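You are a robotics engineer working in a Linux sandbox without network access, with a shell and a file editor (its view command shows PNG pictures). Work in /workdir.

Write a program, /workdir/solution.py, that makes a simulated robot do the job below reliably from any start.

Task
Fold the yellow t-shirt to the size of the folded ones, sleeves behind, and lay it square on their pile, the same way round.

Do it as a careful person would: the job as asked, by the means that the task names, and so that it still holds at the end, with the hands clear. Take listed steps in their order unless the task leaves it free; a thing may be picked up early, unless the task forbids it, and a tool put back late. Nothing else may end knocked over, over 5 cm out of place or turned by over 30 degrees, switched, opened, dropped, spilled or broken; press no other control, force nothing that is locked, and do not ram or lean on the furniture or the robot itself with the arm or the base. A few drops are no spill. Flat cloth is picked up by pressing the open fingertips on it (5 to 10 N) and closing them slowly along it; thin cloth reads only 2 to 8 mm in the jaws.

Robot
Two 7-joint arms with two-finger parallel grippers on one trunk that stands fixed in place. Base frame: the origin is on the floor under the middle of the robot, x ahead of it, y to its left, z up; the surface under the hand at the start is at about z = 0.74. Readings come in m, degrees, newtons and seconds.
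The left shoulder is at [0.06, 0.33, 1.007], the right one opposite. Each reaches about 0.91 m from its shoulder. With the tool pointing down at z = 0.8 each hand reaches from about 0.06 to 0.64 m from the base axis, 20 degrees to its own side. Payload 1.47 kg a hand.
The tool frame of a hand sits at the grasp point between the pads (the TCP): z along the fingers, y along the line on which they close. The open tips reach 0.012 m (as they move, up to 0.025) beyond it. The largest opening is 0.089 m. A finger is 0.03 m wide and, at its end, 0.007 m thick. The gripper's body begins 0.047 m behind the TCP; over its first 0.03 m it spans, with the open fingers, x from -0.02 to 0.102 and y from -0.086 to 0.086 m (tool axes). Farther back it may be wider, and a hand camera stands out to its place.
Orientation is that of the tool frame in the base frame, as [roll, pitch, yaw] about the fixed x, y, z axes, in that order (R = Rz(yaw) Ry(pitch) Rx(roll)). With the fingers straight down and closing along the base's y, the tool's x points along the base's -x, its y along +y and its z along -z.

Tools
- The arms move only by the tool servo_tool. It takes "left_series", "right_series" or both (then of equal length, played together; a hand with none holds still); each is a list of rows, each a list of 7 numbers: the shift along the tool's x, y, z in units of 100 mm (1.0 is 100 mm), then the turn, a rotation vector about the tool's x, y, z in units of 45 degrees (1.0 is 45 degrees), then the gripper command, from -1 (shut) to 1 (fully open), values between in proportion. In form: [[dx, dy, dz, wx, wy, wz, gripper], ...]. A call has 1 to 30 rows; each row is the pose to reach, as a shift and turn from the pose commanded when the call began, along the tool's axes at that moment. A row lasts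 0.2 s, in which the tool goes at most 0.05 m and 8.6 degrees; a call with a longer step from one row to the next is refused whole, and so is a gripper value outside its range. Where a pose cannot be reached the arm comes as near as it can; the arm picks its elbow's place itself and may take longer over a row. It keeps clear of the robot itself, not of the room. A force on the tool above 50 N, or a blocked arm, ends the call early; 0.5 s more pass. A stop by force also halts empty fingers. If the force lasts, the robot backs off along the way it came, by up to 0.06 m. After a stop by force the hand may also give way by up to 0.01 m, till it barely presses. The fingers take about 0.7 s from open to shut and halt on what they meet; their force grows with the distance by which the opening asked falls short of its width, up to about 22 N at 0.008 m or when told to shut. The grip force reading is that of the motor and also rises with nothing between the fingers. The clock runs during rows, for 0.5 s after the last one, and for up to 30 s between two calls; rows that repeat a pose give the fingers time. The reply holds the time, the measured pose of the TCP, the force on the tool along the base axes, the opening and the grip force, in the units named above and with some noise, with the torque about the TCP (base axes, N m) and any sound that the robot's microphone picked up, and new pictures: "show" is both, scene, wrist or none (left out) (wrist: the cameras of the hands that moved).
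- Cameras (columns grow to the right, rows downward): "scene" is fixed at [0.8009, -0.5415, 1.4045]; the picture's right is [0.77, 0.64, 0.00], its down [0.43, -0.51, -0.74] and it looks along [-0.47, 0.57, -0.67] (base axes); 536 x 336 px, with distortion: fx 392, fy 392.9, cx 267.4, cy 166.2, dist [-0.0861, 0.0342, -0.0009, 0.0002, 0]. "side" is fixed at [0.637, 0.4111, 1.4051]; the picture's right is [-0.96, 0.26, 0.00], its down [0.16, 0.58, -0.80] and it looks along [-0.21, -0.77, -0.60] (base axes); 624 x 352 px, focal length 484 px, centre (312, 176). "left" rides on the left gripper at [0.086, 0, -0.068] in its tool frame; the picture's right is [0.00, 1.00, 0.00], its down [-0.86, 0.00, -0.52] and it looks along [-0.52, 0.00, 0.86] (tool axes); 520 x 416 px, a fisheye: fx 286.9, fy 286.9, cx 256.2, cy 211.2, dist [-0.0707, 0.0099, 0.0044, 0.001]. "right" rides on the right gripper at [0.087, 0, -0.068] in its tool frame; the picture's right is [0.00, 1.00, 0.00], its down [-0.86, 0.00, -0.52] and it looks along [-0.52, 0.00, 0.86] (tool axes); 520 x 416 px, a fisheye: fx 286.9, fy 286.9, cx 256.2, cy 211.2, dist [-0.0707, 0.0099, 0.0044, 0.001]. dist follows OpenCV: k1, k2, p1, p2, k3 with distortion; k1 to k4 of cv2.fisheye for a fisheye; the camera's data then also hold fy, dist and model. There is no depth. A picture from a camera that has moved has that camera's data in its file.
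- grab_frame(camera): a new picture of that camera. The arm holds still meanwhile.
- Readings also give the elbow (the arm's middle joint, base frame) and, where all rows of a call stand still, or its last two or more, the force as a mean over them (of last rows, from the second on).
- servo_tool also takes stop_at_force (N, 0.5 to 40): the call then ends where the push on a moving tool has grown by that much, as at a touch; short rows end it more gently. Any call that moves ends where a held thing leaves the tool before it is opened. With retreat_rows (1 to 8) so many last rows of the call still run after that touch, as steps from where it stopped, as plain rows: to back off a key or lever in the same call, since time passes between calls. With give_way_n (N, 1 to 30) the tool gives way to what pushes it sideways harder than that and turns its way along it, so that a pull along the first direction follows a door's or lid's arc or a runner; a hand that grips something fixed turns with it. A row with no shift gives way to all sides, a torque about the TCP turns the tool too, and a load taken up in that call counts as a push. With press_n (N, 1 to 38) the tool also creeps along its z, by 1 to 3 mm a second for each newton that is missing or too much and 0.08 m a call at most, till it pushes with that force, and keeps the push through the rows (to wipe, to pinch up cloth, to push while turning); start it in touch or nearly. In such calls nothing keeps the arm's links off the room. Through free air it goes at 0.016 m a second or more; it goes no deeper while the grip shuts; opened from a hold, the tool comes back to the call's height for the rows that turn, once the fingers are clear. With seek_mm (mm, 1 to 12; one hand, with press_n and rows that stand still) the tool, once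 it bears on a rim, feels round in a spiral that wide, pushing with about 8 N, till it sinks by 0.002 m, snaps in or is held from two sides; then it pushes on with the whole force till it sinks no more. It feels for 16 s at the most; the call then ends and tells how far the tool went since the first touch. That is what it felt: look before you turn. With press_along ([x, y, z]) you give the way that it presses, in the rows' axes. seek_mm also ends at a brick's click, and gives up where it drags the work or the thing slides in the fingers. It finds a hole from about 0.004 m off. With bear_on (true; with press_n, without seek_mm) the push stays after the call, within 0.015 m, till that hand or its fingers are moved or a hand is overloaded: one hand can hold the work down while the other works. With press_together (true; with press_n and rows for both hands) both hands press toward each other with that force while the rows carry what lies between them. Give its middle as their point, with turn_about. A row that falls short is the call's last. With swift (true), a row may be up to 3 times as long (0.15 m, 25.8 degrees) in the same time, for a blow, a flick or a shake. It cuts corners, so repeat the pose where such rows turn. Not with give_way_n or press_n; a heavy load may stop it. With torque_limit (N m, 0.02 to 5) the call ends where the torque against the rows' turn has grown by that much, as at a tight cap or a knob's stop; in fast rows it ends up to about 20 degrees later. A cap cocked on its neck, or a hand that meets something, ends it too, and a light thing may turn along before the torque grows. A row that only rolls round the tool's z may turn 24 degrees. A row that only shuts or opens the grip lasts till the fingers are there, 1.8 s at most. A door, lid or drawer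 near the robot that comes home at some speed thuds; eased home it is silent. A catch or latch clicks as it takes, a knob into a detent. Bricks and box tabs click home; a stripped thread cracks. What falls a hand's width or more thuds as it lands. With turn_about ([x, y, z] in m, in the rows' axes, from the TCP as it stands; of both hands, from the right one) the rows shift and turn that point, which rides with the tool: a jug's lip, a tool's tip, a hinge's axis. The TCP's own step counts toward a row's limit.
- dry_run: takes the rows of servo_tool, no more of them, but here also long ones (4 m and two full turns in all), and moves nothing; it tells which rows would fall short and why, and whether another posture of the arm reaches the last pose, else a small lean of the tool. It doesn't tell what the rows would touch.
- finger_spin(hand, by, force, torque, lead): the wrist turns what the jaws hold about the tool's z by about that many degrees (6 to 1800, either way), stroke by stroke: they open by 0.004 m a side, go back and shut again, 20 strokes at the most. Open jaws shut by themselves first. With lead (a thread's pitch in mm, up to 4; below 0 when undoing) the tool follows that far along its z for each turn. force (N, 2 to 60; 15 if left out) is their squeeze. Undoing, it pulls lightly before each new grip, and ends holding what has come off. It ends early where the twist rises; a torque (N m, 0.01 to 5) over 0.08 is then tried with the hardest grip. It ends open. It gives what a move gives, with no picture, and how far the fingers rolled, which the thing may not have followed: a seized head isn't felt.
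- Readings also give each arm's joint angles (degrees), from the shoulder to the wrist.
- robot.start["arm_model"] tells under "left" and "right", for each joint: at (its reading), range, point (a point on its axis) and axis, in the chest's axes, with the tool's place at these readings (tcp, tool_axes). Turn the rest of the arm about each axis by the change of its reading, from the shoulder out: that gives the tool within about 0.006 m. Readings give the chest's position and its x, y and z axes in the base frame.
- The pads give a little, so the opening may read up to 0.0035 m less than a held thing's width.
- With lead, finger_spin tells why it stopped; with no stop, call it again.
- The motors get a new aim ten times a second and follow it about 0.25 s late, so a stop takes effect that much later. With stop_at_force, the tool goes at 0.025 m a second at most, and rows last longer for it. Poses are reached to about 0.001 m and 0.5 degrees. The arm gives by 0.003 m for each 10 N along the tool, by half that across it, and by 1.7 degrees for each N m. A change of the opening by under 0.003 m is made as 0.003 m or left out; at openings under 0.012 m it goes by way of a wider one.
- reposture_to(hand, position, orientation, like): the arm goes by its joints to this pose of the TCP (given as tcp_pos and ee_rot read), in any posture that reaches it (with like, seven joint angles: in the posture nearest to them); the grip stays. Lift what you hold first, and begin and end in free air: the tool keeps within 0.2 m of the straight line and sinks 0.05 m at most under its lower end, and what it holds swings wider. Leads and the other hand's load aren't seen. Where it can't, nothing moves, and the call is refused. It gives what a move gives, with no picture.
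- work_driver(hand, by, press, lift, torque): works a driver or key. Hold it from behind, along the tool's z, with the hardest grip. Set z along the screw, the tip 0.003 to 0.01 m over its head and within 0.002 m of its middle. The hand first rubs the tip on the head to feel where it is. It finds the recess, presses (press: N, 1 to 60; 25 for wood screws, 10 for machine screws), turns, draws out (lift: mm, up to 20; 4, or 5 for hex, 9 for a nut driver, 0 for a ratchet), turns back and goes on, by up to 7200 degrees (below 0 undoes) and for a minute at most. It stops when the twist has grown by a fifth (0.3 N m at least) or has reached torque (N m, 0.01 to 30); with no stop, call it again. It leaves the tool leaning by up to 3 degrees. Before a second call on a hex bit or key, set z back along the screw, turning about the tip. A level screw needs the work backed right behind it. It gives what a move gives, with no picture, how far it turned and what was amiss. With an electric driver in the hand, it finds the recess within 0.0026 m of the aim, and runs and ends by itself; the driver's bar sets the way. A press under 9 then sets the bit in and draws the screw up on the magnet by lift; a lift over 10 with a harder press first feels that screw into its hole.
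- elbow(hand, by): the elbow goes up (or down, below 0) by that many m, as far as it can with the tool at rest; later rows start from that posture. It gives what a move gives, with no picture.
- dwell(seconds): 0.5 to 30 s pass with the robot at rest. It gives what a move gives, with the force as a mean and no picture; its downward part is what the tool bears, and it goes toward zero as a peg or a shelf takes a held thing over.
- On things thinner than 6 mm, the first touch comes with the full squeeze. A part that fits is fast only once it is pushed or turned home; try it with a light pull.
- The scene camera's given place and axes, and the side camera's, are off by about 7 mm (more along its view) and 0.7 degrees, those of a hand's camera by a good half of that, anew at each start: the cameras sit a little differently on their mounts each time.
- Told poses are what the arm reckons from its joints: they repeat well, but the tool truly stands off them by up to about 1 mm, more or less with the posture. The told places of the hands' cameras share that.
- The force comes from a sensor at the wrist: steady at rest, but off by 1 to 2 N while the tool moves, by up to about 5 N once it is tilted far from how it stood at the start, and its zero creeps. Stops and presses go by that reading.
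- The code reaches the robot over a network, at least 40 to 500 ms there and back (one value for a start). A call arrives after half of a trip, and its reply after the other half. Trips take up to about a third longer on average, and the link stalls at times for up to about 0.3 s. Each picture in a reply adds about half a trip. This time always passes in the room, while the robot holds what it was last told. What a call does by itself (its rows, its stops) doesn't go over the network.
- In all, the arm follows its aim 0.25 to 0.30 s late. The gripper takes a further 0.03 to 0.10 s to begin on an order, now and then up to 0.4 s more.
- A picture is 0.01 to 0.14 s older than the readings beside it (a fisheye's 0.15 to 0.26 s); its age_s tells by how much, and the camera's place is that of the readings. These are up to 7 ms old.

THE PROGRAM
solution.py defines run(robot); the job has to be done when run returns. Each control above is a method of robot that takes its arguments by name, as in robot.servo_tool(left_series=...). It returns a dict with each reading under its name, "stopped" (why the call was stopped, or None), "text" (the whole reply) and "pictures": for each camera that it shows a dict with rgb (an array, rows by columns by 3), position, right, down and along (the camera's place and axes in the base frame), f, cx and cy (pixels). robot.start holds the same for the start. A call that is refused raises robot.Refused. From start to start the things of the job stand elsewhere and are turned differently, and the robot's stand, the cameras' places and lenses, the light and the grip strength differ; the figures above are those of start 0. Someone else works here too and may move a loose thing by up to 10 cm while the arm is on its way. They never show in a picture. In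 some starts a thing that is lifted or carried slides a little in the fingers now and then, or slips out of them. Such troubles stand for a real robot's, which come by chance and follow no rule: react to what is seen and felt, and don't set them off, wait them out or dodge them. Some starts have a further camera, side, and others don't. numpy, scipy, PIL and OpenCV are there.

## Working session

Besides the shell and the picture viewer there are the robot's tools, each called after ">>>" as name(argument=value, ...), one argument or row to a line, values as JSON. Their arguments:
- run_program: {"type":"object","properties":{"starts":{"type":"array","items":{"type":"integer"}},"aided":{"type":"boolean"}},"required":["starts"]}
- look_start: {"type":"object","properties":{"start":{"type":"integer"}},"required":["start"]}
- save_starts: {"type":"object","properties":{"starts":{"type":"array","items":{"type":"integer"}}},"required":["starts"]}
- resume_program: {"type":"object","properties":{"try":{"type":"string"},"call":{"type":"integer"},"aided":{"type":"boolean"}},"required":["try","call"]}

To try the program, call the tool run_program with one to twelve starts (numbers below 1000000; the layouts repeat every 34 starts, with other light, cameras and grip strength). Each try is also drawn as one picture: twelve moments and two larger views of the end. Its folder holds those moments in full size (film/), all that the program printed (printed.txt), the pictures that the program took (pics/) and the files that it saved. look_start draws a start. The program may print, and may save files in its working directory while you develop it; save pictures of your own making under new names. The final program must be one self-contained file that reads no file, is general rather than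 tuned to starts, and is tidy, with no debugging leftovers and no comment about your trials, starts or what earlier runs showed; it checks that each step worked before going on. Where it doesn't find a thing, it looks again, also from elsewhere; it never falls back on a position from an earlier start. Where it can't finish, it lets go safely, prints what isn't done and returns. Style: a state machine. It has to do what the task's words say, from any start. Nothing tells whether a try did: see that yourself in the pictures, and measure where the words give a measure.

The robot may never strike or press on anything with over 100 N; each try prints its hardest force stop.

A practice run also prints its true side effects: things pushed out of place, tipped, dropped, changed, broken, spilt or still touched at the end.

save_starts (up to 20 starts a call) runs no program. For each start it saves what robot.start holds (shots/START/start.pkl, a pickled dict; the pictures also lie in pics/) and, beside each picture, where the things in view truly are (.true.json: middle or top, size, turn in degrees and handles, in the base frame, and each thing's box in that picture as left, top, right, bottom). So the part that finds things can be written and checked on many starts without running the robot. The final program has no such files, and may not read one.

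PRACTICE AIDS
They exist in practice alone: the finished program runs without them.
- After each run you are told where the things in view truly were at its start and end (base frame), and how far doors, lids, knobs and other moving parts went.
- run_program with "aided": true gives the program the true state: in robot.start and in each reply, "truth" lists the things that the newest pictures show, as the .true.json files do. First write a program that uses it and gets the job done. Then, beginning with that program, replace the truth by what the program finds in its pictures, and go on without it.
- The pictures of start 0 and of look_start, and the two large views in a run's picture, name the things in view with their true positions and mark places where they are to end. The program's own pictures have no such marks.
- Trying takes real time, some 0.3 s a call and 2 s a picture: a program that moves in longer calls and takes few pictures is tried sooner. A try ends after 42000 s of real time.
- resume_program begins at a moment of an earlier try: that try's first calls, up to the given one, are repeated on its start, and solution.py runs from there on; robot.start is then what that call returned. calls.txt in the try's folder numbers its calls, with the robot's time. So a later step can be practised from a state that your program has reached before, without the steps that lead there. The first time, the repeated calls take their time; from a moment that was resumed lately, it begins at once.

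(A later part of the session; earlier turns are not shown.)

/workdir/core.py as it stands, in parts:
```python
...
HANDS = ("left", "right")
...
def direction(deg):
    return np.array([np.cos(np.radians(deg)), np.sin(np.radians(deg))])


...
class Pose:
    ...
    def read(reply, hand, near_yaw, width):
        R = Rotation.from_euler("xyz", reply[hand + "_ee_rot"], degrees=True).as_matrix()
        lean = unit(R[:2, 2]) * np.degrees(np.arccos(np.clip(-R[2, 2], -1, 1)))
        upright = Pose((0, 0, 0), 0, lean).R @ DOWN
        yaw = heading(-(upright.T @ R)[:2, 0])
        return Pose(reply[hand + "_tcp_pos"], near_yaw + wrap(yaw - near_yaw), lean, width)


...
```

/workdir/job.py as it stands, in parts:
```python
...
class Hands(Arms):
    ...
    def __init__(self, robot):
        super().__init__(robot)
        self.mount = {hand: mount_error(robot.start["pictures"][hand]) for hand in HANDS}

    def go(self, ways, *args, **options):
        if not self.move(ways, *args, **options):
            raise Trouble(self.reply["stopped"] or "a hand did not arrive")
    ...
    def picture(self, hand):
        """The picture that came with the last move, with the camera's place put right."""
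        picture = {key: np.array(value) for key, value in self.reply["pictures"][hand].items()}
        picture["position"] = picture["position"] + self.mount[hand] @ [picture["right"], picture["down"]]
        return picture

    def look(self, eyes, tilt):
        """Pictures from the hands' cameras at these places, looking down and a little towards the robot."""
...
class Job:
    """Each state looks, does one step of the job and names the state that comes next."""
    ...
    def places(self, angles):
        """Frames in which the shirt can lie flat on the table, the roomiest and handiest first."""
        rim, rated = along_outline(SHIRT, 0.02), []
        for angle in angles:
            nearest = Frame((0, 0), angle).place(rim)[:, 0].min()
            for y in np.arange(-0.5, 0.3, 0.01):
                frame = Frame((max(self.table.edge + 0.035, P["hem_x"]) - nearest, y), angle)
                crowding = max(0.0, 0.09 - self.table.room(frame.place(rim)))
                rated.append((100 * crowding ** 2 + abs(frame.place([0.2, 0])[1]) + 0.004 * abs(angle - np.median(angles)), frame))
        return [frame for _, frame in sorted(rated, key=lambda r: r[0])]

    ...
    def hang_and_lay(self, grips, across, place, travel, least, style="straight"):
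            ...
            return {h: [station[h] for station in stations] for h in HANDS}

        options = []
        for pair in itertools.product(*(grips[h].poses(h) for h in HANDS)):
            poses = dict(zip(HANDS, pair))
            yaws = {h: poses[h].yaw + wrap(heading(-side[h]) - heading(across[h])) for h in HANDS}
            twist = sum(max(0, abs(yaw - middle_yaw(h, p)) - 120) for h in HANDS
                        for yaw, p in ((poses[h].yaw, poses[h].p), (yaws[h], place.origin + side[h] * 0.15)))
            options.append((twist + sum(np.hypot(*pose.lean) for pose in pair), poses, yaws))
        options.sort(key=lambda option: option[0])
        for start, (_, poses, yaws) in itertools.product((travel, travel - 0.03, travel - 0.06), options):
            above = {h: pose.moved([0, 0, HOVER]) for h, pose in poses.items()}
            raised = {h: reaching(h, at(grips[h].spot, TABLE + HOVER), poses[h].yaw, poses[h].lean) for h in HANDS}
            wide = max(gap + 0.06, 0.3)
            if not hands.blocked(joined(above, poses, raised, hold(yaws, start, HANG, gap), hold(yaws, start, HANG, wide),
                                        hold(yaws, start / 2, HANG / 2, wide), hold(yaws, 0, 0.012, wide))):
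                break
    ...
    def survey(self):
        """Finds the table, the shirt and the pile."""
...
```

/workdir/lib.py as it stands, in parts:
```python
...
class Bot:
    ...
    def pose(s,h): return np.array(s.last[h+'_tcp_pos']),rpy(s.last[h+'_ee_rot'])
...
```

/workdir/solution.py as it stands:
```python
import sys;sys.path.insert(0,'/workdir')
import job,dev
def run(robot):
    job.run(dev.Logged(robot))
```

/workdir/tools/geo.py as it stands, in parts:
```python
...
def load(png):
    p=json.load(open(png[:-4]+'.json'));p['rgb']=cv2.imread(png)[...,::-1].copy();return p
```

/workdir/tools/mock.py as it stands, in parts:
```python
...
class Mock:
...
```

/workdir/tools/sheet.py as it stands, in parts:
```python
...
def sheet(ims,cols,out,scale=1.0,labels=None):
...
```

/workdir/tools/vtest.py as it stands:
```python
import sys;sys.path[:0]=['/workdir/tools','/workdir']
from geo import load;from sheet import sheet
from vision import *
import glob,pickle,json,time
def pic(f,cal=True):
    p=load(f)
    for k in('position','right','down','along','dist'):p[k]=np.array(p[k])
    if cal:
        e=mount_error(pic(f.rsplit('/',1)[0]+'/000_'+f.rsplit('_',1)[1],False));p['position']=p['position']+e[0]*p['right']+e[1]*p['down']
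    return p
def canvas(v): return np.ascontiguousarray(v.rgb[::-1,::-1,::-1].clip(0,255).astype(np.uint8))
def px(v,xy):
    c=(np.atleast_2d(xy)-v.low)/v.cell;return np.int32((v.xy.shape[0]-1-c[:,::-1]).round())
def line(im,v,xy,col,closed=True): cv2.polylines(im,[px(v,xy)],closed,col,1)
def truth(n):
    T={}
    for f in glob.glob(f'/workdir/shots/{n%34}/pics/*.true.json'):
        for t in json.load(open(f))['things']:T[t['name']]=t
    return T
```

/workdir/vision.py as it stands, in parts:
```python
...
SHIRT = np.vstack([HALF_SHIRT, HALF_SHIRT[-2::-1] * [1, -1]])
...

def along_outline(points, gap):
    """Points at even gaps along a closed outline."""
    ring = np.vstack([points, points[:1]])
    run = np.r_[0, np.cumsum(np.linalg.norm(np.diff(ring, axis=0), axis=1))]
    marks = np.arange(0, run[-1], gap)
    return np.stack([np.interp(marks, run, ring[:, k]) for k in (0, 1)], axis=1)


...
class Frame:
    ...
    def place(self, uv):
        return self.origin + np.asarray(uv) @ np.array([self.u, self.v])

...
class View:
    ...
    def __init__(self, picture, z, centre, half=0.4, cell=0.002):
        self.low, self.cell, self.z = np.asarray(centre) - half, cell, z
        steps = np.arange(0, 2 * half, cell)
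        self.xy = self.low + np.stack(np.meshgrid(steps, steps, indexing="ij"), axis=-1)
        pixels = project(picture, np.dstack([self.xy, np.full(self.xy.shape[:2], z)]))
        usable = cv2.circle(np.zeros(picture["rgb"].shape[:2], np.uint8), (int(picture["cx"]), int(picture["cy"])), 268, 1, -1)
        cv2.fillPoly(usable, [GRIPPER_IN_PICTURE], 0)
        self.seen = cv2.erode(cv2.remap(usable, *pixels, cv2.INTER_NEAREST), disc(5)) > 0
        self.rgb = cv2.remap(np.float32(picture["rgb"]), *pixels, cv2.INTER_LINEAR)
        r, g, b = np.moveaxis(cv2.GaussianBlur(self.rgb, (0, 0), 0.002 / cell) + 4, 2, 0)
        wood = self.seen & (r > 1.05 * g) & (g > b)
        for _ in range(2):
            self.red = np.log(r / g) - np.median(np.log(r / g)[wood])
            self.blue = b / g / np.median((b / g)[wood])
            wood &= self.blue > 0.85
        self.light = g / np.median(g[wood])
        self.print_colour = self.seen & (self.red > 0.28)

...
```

View /tmp/a.png

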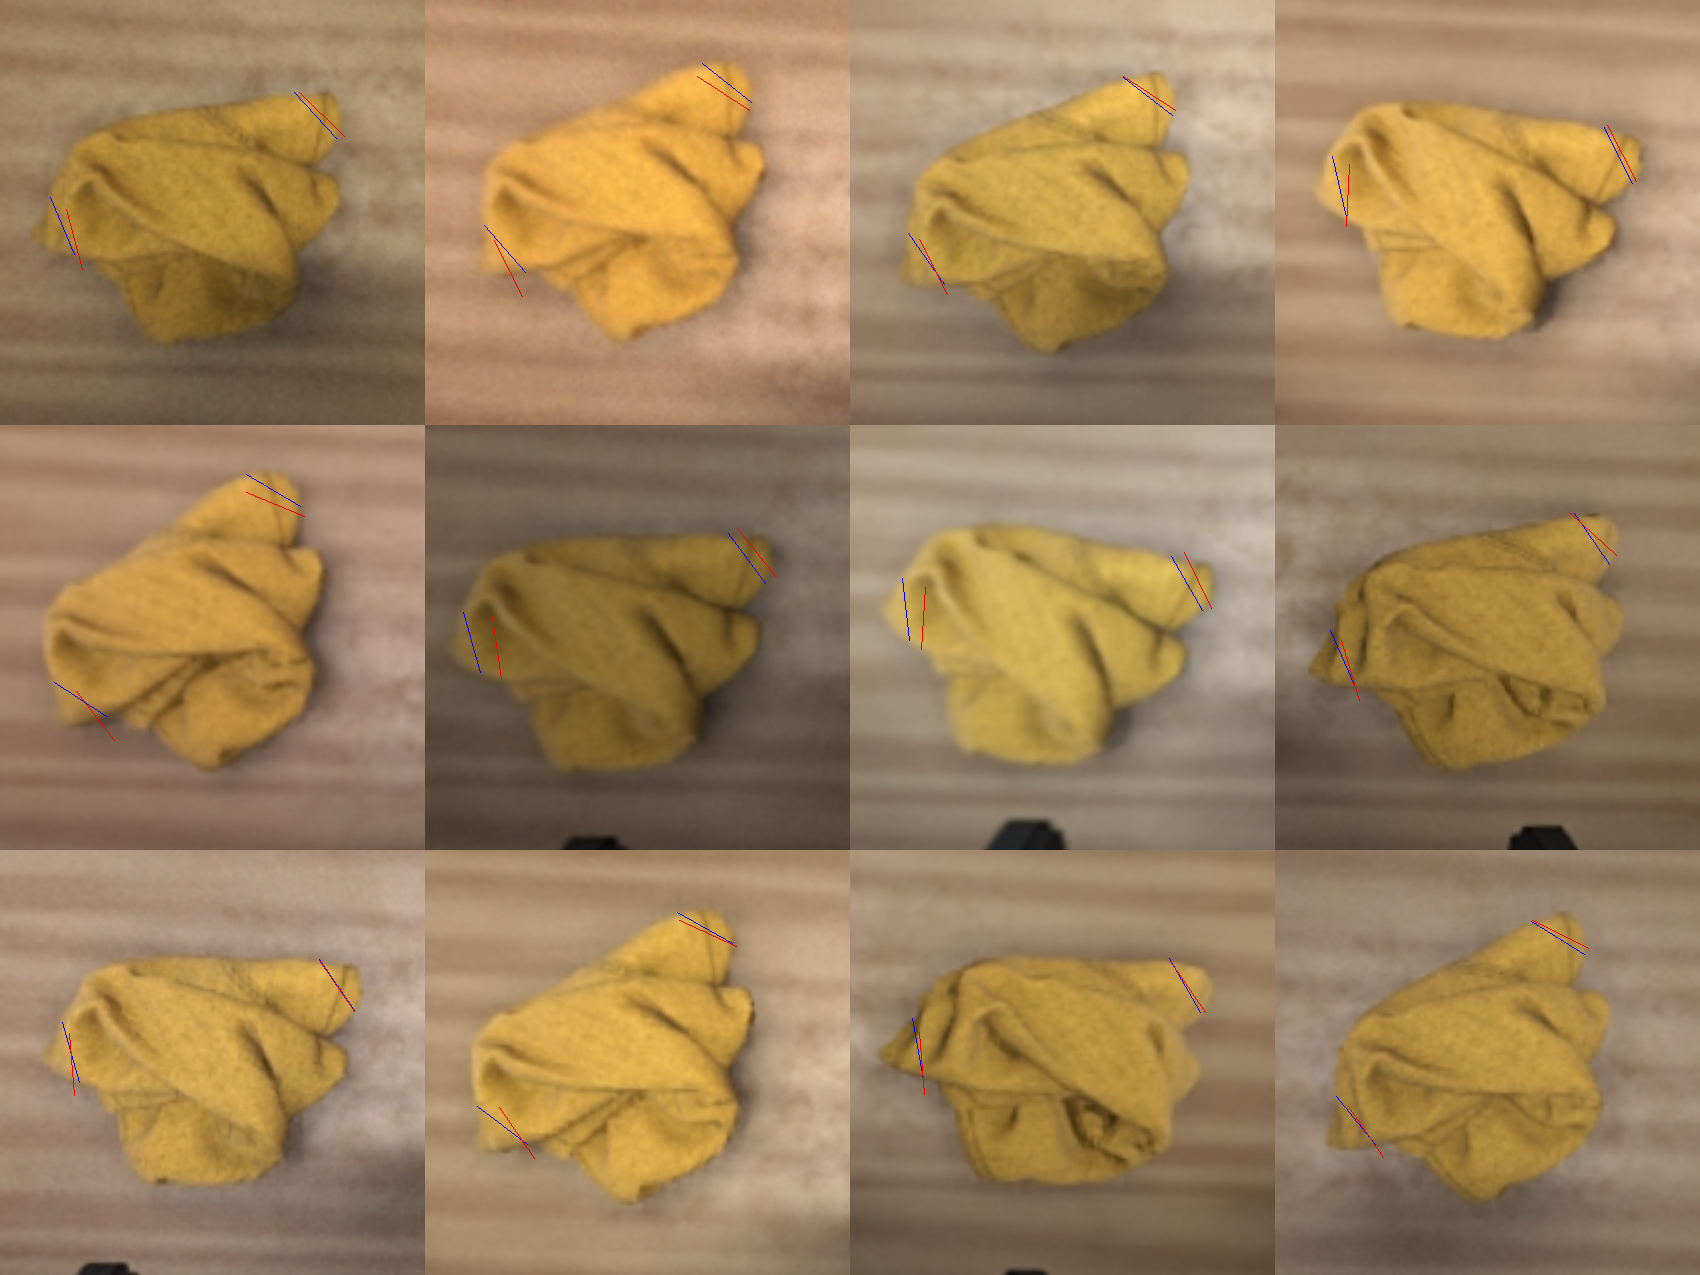

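```bash
cd /workdir; python3 - <<'E'
s=open('job.py').read()
s=s.replace('''            options.append((twist + sum(np.hypot(*pose.lean) for pose in pair), poses, yaws))''','''            cameras_between = sum(direction(yaws[h]) @ side[h] > 0 for h in HANDS)
            options.append((twist + 100 * cameras_between + sum(np.hypot(*pose.lean) for pose in pair), poses, yaws))''')
s=s.replace("0.09 - self.table.room","0.08 - self.table.room").replace("0.004 * abs(angle","0.008 * abs(angle")
open('job.py','w').write(s)
E
time python3 tools/mock.py $(seq 0 33) | tr '\n' ';'; grep -E "===|TROUBLE|^lay|^carry|not folded|fold 0" /tmp/mock/log.txt | cut -c1-210
```

```text
0 side 117;1 placed 134;2 side 118;3 placed 132;4 side 118;5 placed 134;6 side 115;7 placed 134;8 placed 133;9 side 115;10 placed 135;11 placed 132;12 side 115;13 side 115;14 placed 133;15 placed 135;16 placed 134;17 placed 130;18 placed 135;19 flat 125;20 placed 134;21 placed 133;22 placed 134;23 placed 134;24 side 116;25 placed 132;26 side 119;27 flat 136;28 side 117;29 placed 135;30 placed 134;31 placed 134;32 side 113;33 side 113;=== start 0
lay [ 0.409 -0.15 ] 0.0 0.42 {'left': ([0.611, -0.059], 298, 270, [0.0, 0.0]), 'right': ([0.723, -0.253], -217, -270, [0.0, 0.0])}
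lay [ 0.414 -0.15 ] 0.0 0.435 {'left': ([0.676, -0.016], 260, 270, [3.0, -3.0]), 'right': ([0.63, -0.276], -280, -270, [-4.0, 1.0])}
TROUBLE fold_hem: the cloth has been moved
TROUBLE fold_hem: the cloth has been moved
TROUBLE fold_hem: the cloth has been moved
TROUBLE fold_hem: the cloth has been moved
The shirt is not folded on the pile: the step fold_hem did not work.
=== start 1
lay [ 0.32 -0.19] 0.0 0.42 {'left': ([0.458, -0.095], 296, 270, [0.0, 0.0]), 'right': ([0.552, -0.298], -220, -270, [0.0, 0.0])}
lay [ 0.35  -0.073] -10.0 0.435 {'left': ([0.587, -0.056], 260, 260, [-4.0, 1.0]), 'right': ([0.541, -0.316], -280, -280, [-4.0, 1.0])}
carry 80 288 [10. -2.] 25 [24.  8.]
=== start 2
lay [ 0.361 -0.2  ] 0.0 0.42 {'left': ([0.618, -0.163], 305, 270, [6.0, -8.0]), 'right': ([0.738, -0.351], -213, -270, [0.0, 0.0])}
lay [ 0.366 -0.2  ] 0.0 0.435 {'left': ([0.628, -0.066], 260, 270, [-6.0, -11.0]), 'right': ([0.581, -0.326], -280, -270, [-4.0, 1.0])}
TROUBLE fold_hem: the cloth has been moved
TROUBLE fold_hem: the cloth has been moved
TROUBLE fold_hem: the cloth has been moved
TROUBLE fold_hem: the cloth has been moved
The shirt is not folded on the pile: the step fold_hem did not work.
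=== start 3
lay [ 0.32 -0.03] 0.0 0.42 {'left': ([0.522, 0.03], 304, 270, [0.0, 0.0]), 'right': ([0.655, -0.151], -212, -270, [0.0, 0.0])}
lay [ 0.35  -0.043] -10.0 0.435 {'left': ([0.587, 0.104], 259, 260, [-4.0, 1.0]), 'right': ([0.541, -0.156], -281, -280, [-4.0, 1.0])}
carry 80 247 [10. -2.] 25 [ 23. -10.]
=== start 4
lay [ 0.361 -0.19 ] 0.0 0.42 {'left': ([0.637, -0.038], 298, 270, [0.0, 0.0]), 'right': ([0.741, -0.237], -221, -270, [0.0, 0.0])}
lay [ 0.366 -0.19 ] 0.0 0.435 {'left': ([0.628, -0.056], 259, 270, [-6.0, -9.0]), 'right': ([0.582, -0.317], -281, -270, [-4.0, 1.0])}
TROUBLE fold_hem: the cloth has been moved
TROUBLE fold_hem: the cloth has been moved
TROUBLE fold_hem: the cloth has been moved
TROUBLE fold_hem: the cloth has been moved
The shirt is not folded on the pile: the step fold_hem did not work.
=== start 5
lay [ 0.32 -0.22] 0.0 0.42 {'left': ([0.614, -0.0], 286, 270, [0.0, 0.0]), 'right': ([0.686, -0.213], -231, -270, [0.0, 0.0])}
lay [ 0.325 -0.22 ] 0.0 0.435 {'left': ([0.587, -0.086], 260, 270, [-4.0, 1.0]), 'right': ([0.541, -0.347], -280, -270, [-4.0, 1.0])}
carry 90 279 [10.  0.] 25 [25.  4.]
=== start 6
lay [ 0.409 -0.08 ] 0.0 0.42 {'left': ([0.62, 0.072], 285, 270, [0.0, 0.0]), 'right': ([0.678, -0.146], -238, -270, [0.0, 0.0])}
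lay [ 0.414 -0.08 ] 0.0 0.435 {'left': ([0.676, 0.054], 259, 270, [-2.0, -0.0]), 'right': ([0.63, -0.207], -281, -270, [-4.0, 1.0])}
TROUBLE fold_hem: the cloth has been moved
TROUBLE fold_hem: the cloth has been moved
TROUBLE fold_hem: the cloth has been moved
TROUBLE fold_hem: the cloth has been moved
The shirt is not folded on the pile: the step fold_hem did not work.
=== start 7
lay [ 0.32 -0.22] 0.0 0.42 {'left': ([0.578, -0.05], 307, 270, [0.0, 0.0]), 'right': ([0.712, -0.228], -214, -270, [0.0, 0.0])}
lay [ 0.325 -0.22 ] 0.0 0.435 {'left': ([0.587, -0.086], 260, 270, [-4.0, 1.0]), 'right': ([0.541, -0.346], -280, -270, [-4.0, 1.0])}
carry 90 267 [10. -0.] 25 [25. -1.]
=== start 8
lay [ 0.32 -0.21] 0.0 0.42 {'left': ([0.44, -0.087], 305, 270, [0.0, 0.0]), 'right': ([0.571, -0.269], -214, -270, [0.0, 0.0])}
lay [ 0.325 -0.21 ] 0.0 0.435 {'left': ([0.587, -0.076], 260, 270, [-4.0, 1.0]), 'right': ([0.54, -0.336], -280, -270, [-4.0, 1.0])}
carry 90 254 [10. -0.] 25 [24. -7.]
=== start 9
lay [ 0.409 -0.09 ] 0.0 0.42 {'left': ([0.575, 0.092], 305, 270, [0.0, 0.0]), 'right': ([0.708, -0.088], -213, -270, [0.0, 0.0])}
lay [ 0.414 -0.09 ] 0.0 0.435 {'left': ([0.676, 0.044], 260, 270, [-6.0, -9.0]), 'right': ([0.63, -0.216], -280, -270, [-4.0, 1.0])}
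TROUBLE fold_hem: the cloth has been moved
TROUBLE fold_hem: the cloth has been moved
TROUBLE fold_hem: the cloth has been moved
TROUBLE fold_hem: the cloth has been moved
The shirt is not folded on the pile: the step fold_hem did not work.
=== start 10
lay [ 0.32 -0.22] 0.0 0.42 {'left': ([0.495, -0.118], 295, 270, [0.0, 0.0]), 'right': ([0.597, -0.317], -219, -270, [0.0, 0.0])}
lay [ 0.325 -0.22 ] 0.0 0.435 {'left': ([0.587, -0.086], 260, 270, [-4.0, 1.0]), 'right': ([0.54, -0.346], -280, -270, [-4.0, 1.0])}
carry 90 301 [10. -0.] 25 [21. 13.]
=== start 11
lay [ 0.32 -0.01] 0.0 0.42 {'left': ([0.572, 0.107], 280, 270, [0.0, 0.0]), 'right': ([0.597, -0.117], -245, -270, [0.0, 0.0])}
lay [ 0.35  -0.043] -10.0 0.435 {'left': ([0.587, 0.124], 260, 260, [-4.0, 1.0]), 'right': ([0.541, -0.136], -280, -280, [-4.0, 1.0])}
carry 80 242 [10. -2.] 25 [ 22. -12.]
=== start 12
lay [ 0.361 -0.1  ] 0.0 0.42 {'left': ([0.642, 0.015], 291, 270, [0.0, 0.0]), 'right': ([0.72, -0.195], -232, -270, [0.0, 0.0])}
lay [ 0.366 -0.1  ] 0.0 0.435 {'left': ([0.628, 0.034], 259, 270, [-4.0, 1.0]), 'right': ([0.581, -0.227], -281, -270, [-4.0, 1.0])}
TROUBLE fold_hem: the cloth has been moved
TROUBLE fold_hem: the cloth has been moved
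TROUBLE fold_hem: the cloth has been moved
TROUBLE fold_hem: the cloth has been moved
The shirt is not folded on the pile: the step fold_hem did not work.
=== start 13
lay [ 0.361 -0.07 ] 0.0 0.42 {'left': ([0.509, 0.066], 322, 270, [0.0, 0.0]), 'right': ([0.674, -0.083], -198, -270, [0.0, 0.0])}
lay [ 0.366 -0.07 ] 0.0 0.435 {'left': ([0.628, 0.064], 260, 270, [-4.0, 1.0]), 'right': ([0.581, -0.196], -280, -270, [-4.0, 1.0])}
TROUBLE fold_hem: the cloth has been moved
TROUBLE fold_hem: the cloth has been moved
TROUBLE fold_hem: the cloth has been moved
TROUBLE fold_hem: the cloth has been moved
The shirt is not folded on the pile: the step fold_hem did not work.
=== start 14
lay [ 0.32 -0.01] 0.0 0.42 {'left': ([0.46, 0.089], 286, 270, [0.0, 0.0]), 'right': ([0.527, -0.125], -231, -270, [0.0, 0.0])}
lay [ 0.35  -0.043] -10.0 0.435 {'left': ([0.587, 0.124], 260, 260, [-4.0, 1.0]), 'right': ([0.541, -0.136], -280, -280, [-4.0, 1.0])}
carry 80 264 [10. -2.] 25 [ 7. -3.]
=== start 15
lay [ 0.32 -0.21] 0.0 0.42 {'left': ([0.501, 0.084], 273, 270, [0.0, 0.0]), 'right': ([0.52, -0.14], -248, -270, [0.0, 0.0])}
lay [ 0.325 -0.21 ] 0.0 0.435 {'left': ([0.587, -0.076], 260, 270, [-4.0, 1.0]), 'right': ([0.54, -0.337], -280, -270, [-4.0, 1.0])}
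carry 90 300 [10. -0.] 25 [22. 12.]
=== start 16
lay [ 0.32 -0.22] 0.0 0.42 {'left': ([0.599, -0.084], 302, 270, [0.0, 0.0]), 'right': ([0.716, -0.275], -218, -270, [0.0, 0.0])}
lay [ 0.325 -0.22 ] 0.0 0.435 {'left': ([0.587, -0.086], 260, 270, [-4.0, 1.0]), 'right': ([0.54, -0.346], -280, -270, [-4.0, 1.0])}
carry 90 277 [10.  0.] 25 [25.  3.]
=== start 17
lay [ 0.32 -0.01] 0.0 0.42 {'left': ([0.461, 0.191], 298, 270, [0.0, 0.0]), 'right': ([0.562, -0.008], -221, -270, [0.0, 0.0])}
lay [ 0.35  -0.027] 10.0 0.435 {'left': ([0.587, 0.124], 260, 280, [-4.0, 1.0]), 'right': ([0.541, -0.136], -280, -260, [-4.0, 1.0])}
carry 100 272 [10.  2.] 25 [25.  1.]
=== start 18
lay [ 0.32 -0.21] 0.0 0.42 {'left': ([0.48, 0.19], 316, 270, [0.0, 0.0]), 'right': ([0.628, 0.025], -201, -270, [0.0, 0.0])}
lay [ 0.325 -0.21 ] 0.0 0.435 {'left': ([0.587, -0.076], 259, 270, [-4.0, 1.0]), 'right': ([0.541, -0.337], -281, -270, [-4.0, 1.0])}
carry 90 305 [10. -0.] 25 [21. 14.]
=== start 19
lay [0.409 0.   ] 0.0 0.42 {'left': ([0.6, 0.006], 289, 270, [0.0, 0.0]), 'right': ([0.682, -0.203], -226, -270, [0.0, 0.0])}
lay [0.414 0.   ] 0.0 0.435 {'left': ([0.676, 0.134], 260, 270, [-4.0, 1.0]), 'right': ([0.629, -0.126], -280, -270, [-4.0, 1.0])}
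TROUBLE fold_side: the cloth has been moved
TROUBLE fold_side: the cloth has been moved
TROUBLE fold_side: the cloth has been moved
TROUBLE fold_side: the cloth has been moved
TROUBLE fold_side: the cloth has been moved
TROUBLE fold_side: the cloth has been moved
TROUBLE fold_side: the cloth has been moved
TROUBLE fold_side: the cloth has been moved
TROUBLE fold_side: the cloth has been moved
TROUBLE fold_side: the cloth has been moved
TROUBLE fold_side: the cloth has been moved
TROUBLE fold_side: the cloth has been moved
TROUBLE fold_side: the cloth has been moved
TROUBLE fold_side: the cloth has been moved
TROUBLE fold_side: the cloth has been moved
TROUBLE fold_side: the cloth has been moved
The shirt is not folded on the pile: the step fold_side did not work.
=== start 20
lay [ 0.32 -0.19] 0.0 0.42 {'left': ([0.512, 0.015], 286, 270, [0.0, 0.0]), 'right': ([0.567, -0.202], -234, -270, [0.0, 0.0])}
lay [ 0.35  -0.073] -10.0 0.435 {'left': ([0.587, -0.056], 260, 260, [-4.0, 1.0]), 'right': ([0.54, -0.317], -280, -280, [-4.0, 1.0])}
carry 80 283 [10. -2.] 25 [17.  7.]
=== start 21
lay [ 0.32 -0.21] 0.0 0.42 {'left': ([0.47, 0.226], 302, 270, [0.0, 0.0]), 'right': ([0.587, 0.035], -214, -270, [0.0, 0.0])}
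lay [ 0.325 -0.21 ] 0.0 0.435 {'left': ([0.587, -0.076], 260, 270, [-4.0, 1.0]), 'right': ([0.54, -0.336], -280, -270, [-4.0, 1.0])}
carry 90 248 [10. -0.] 25 [ 23. -10.]
=== start 22
lay [ 0.32 -0.05] 0.0 0.42 {'left': ([0.502, 0.044], 316, 270, [0.0, 0.0]), 'right': ([0.656, -0.119], -210, -270, [0.0, 0.0])}
lay [ 0.35  -0.073] -10.0 0.435 {'left': ([0.587, 0.084], 259, 260, [-4.0, 1.0]), 'right': ([0.541, -0.176], -281, -280, [-4.0, 1.0])}
carry 80 271 [10. -2.] 25 [23.  1.]
=== start 23
lay [ 0.32 -0.01] 0.0 0.42 {'left': ([0.506, 0.125], 284, 270, [0.0, 0.0]), 'right': ([0.558, -0.095], -239, -270, [0.0, 0.0])}
lay [ 0.35  -0.053] -10.0 0.435 {'left': ([0.587, 0.124], 260, 260, [-4.0, 1.0]), 'right': ([0.541, -0.137], -280, -280, [-4.0, 1.0])}
carry 80 296 [10. -2.] 25 [22. 11.]
=== start 24
lay [ 0.409 -0.12 ] 0.0 0.42 {'left': ([0.594, -0.052], 309, 270, [0.0, 0.0]), 'right': ([0.738, -0.222], -205, -270, [0.0, 0.0])}
lay [ 0.414 -0.12 ] 0.0 0.435 {'left': ([0.676, 0.014], 259, 270, [1.0, -2.0]), 'right': ([0.629, -0.246], -281, -270, [-4.0, 1.0])}
TROUBLE fold_hem: the cloth has been moved
TROUBLE fold_hem: the cloth has been moved
TROUBLE fold_hem: the cloth has been moved
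TROUBLE fold_hem: the cloth has been moved
The shirt is not folded on the pile: the step fold_hem did not work.
=== start 25
lay [ 0.32 -0.22] 0.0 0.42 {'left': ([0.582, 0.097], 303, 270, [0.0, 0.0]), 'right': ([0.705, -0.09], -211, -270, [0.0, 0.0])}
lay [ 0.325 -0.22 ] 0.0 0.435 {'left': ([0.587, -0.086], 259, 270, [-4.0, 1.0]), 'right': ([0.541, -0.346], -281, -270, [-4.0, 1.0])}
carry 90 248 [10.  0.] 25 [23. -9.]
=== start 26
lay [ 0.361 -0.25 ] 0.0 0.42 {'left': ([0.638, -0.132], 296, 270, [4.0, -7.0]), 'right': ([0.736, -0.333], -219, -270, [0.0, 0.0])}
lay [ 0.366 -0.25 ] 0.0 0.435 {'left': ([0.628, -0.116], 260, 270, [6.0, -7.0]), 'right': ([0.582, -0.376], -280, -270, [-4.0, 1.0])}
TROUBLE fold_hem: the cloth has been moved
TROUBLE fold_hem: the cloth has been moved
TROUBLE fold_hem: the cloth has been moved
TROUBLE fold_hem: the cloth has been moved
The shirt is not folded on the pile: the step fold_hem did not work.
=== start 27
lay [ 0.409 -0.15 ] 0.0 0.42 {'left': ([0.626, -0.034], 281, 270, [0.0, 0.0]), 'right': ([0.66, -0.256], -243, -270, [0.0, 0.0])}
lay [ 0.414 -0.15 ] 0.0 0.435 {'left': ([0.676, -0.015], 260, 270, [3.0, -3.0]), 'right': ([0.63, -0.276], -280, -270, [-4.0, 1.0])}
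TROUBLE fold_side: the cloth has been moved
TROUBLE fold_side: the cloth has been moved
TROUBLE fold_side: the cloth has been moved
TROUBLE fold_side: the cloth has been moved
TROUBLE fold_side: the cloth has been moved
TROUBLE fold_side: the cloth has been moved
TROUBLE fold_side: the cloth has been moved
TROUBLE fold_side: the cloth has been moved
TROUBLE fold_side: the cloth has been moved
TROUBLE fold_side: the cloth has been moved
TROUBLE fold_side: the cloth has been moved
TROUBLE fold_side: the cloth has been moved
TROUBLE fold_side: the cloth has been moved
TROUBLE fold_side: the cloth has been moved
TROUBLE fold_side: the cloth has been moved
TROUBLE fold_side: the cloth has been moved
The shirt is not folded on the pile: the step fold_side did not work.
=== start 28
lay [ 0.361 -0.17 ] 0.0 0.42 {'left': ([0.593, -0.064], 302, 270, [0.0, 0.0]), 'right': ([0.713, -0.252], -216, -270, [0.0, 0.0])}
lay [ 0.366 -0.17 ] 0.0 0.435 {'left': ([0.628, -0.036], 260, 270, [-5.0, -3.0]), 'right': ([0.581, -0.296], -280, -270, [-4.0, 1.0])}
TROUBLE fold_hem: the cloth has been moved
TROUBLE fold_hem: the cloth has been moved
TROUBLE fold_hem: the cloth has been moved
TROUBLE fold_hem: the cloth has been moved
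The shirt is not folded on the pile: the step fold_hem did not work.
=== start 29
lay [ 0.32 -0.21] 0.0 0.42 {'left': ([0.586, 0.02], 291, 270, [0.0, 0.0]), 'right': ([0.664, -0.191], -232, -270, [0.0, 0.0])}
lay [ 0.325 -0.21 ] 0.0 0.435 {'left': ([0.587, -0.076], 260, 270, [-4.0, 1.0]), 'right': ([0.54, -0.336], -280, -270, [-4.0, 1.0])}
carry 90 299 [10. -0.] 25 [22. 12.]
=== start 30
lay [ 0.32 -0.29] 0.0 0.42 {'left': ([0.645, -0.183], 292, 270, [7.0, -17.0]), 'right': ([0.731, -0.391], -233, -270, [0.0, 0.0])}
lay [ 0.35  -0.233] -10.0 0.405 {'left': ([0.587, -0.156], 259, 260, [4.0, -6.0]), 'right': ([0.541, -0.416], -281, -280, [-4.0, 1.0])}
carry 80 246 [ 9. -6.] 25 [ 23. -10.]
=== start 31
lay [ 0.32 -0.22] 0.0 0.42 {'left': ([0.476, -0.204], 137, 90, [0.0, 0.0]), 'right': ([0.629, -0.368], -208, -270, [0.0, 0.0])}
lay [ 0.325 -0.22 ] 0.0 0.435 {'left': ([0.587, -0.086], 260, 270, [-4.0, 1.0]), 'right': ([0.54, -0.346], -280, -270, [-4.0, 1.0])}
carry 90 262 [10. -0.] 25 [25. -4.]
=== start 32
lay [0.361 0.   ] 0.0 0.42 {'left': ([0.621, 0.265], 287, 270, [0.0, 0.0]), 'right': ([0.671, 0.046], -239, -270, [2.0, 1.0])}
lay [0.366 0.   ] 0.0 0.435 {'left': ([0.628, 0.134], 259, 270, [-4.0, 1.0]), 'right': ([0.581, -0.126], -281, -270, [-4.0, 1.0])}
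TROUBLE fold_hem: the cloth has been moved
TROUBLE fold_hem: the cloth has been moved
TROUBLE fold_hem: the cloth has been moved
TROUBLE fold_hem: the cloth has been moved
The shirt is not folded on the pile: the step fold_hem did not work.
=== start 33
lay [0.361 0.   ] 0.0 0.42 {'left': ([0.575, 0.199], 275, 270, [0.0, 0.0]), 'right': ([0.598, -0.024], -243, -270, [0.0, 0.0])}
lay [0.366 0.   ] 0.0 0.435 {'left': ([0.628, 0.134], 260, 270, [-4.0, 1.0]), 'right': ([0.582, -0.126], -280, -270, [-4.0, 1.0])}
TROUBLE fold_hem: the cloth has been moved
TROUBLE fold_hem: the cloth has been moved
TROUBLE fold_hem: the cloth has been moved
TROUBLE fold_hem: the cloth has been moved
The shirt is not folded on the pile: the step fold_hem did not work.
real	0m49.694s
user	0m47.588s
sys	0m3.808s
```

```bash
cd /workdir; python3 - <<'E'
s=open('vision.py').read()
a=s.index("        wood = self.seen & (r > 1.05");b=s.index("        self.print_colour")
s=s[:a]+'''        red, blue = picture["table colour"]
        for _ in range(2):
            self.red, self.blue = np.log(r / g) - red, b / g / blue
            wood = self.seen & (np.abs(self.red) < 0.13) & (np.abs(self.blue - 1) < 0.2)
            if wood.sum() > 500:
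                red, blue = red + np.median(self.red[wood]), blue * np.median(self.blue[wood])
        self.light = g / np.median(g[wood if wood.sum() > 500 else self.seen])
'''+s[b:]
s=s.replace('''def along_outline(''','''def table_colour(picture):
    """The table's redness and blueness in a picture that it fills for the most part."""
    r, g, b = np.float32(picture["rgb"][20:230, 100:420]).reshape(-1, 3).T + 4
    warm = (r > 1.03 * g) & (g > b)
    return np.median(np.log(r / g)[warm]), np.median((b / g)[warm])


def along_outline(''')
open('vision.py','w').write(s)
s=open('job.py').read()
s=s.replace('''for hand in HANDS}

    def go(''','''for hand in HANDS}
        self.table_colour = {}

    def go(''')
s=s.replace('''        return picture

    def look(''','''        picture["table colour"] = self.table_colour.setdefault(hand, table_colour(picture))
        return picture

    def look(''')
open('job.py','w').write(s)
s=open('tools/vtest.py').read()
s=s.replace("    if cal:\n","    if cal:\n        p['table colour']=table_colour(load(sorted(glob.glob(f.rsplit('/',1)[0]+'/*_'+f.rsplit('_',1)[1]))[1]))\n")
open('tools/vtest.py','w').write(s)
E
cat > /tmp/t6.py <<'E'
import sys,os;sys.path.insert(0,'/workdir/tools');os.chdir('/tmp/mock')
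from vtest import *
import mock,job
ims=[]
for n in (1,17,27,30):
    J=job.Job(mock.Mock(n));J.survey();T=J.table;v=T.view
    im=canvas(v);r=T.room_map[::-1,::-1];im[(r>0)&(r<.006)]=(255,0,0);im[abs(r-.07)<.003]=(0,255,0)
    line(im,v,J.places(range(-10,11,5))[0].place(SHIRT),(0,0,255));ims.append(im)
sheet(ims,4,'/tmp/a.png',1)
E
python3 /tmp/t6.py
```

```text
(no output)
```

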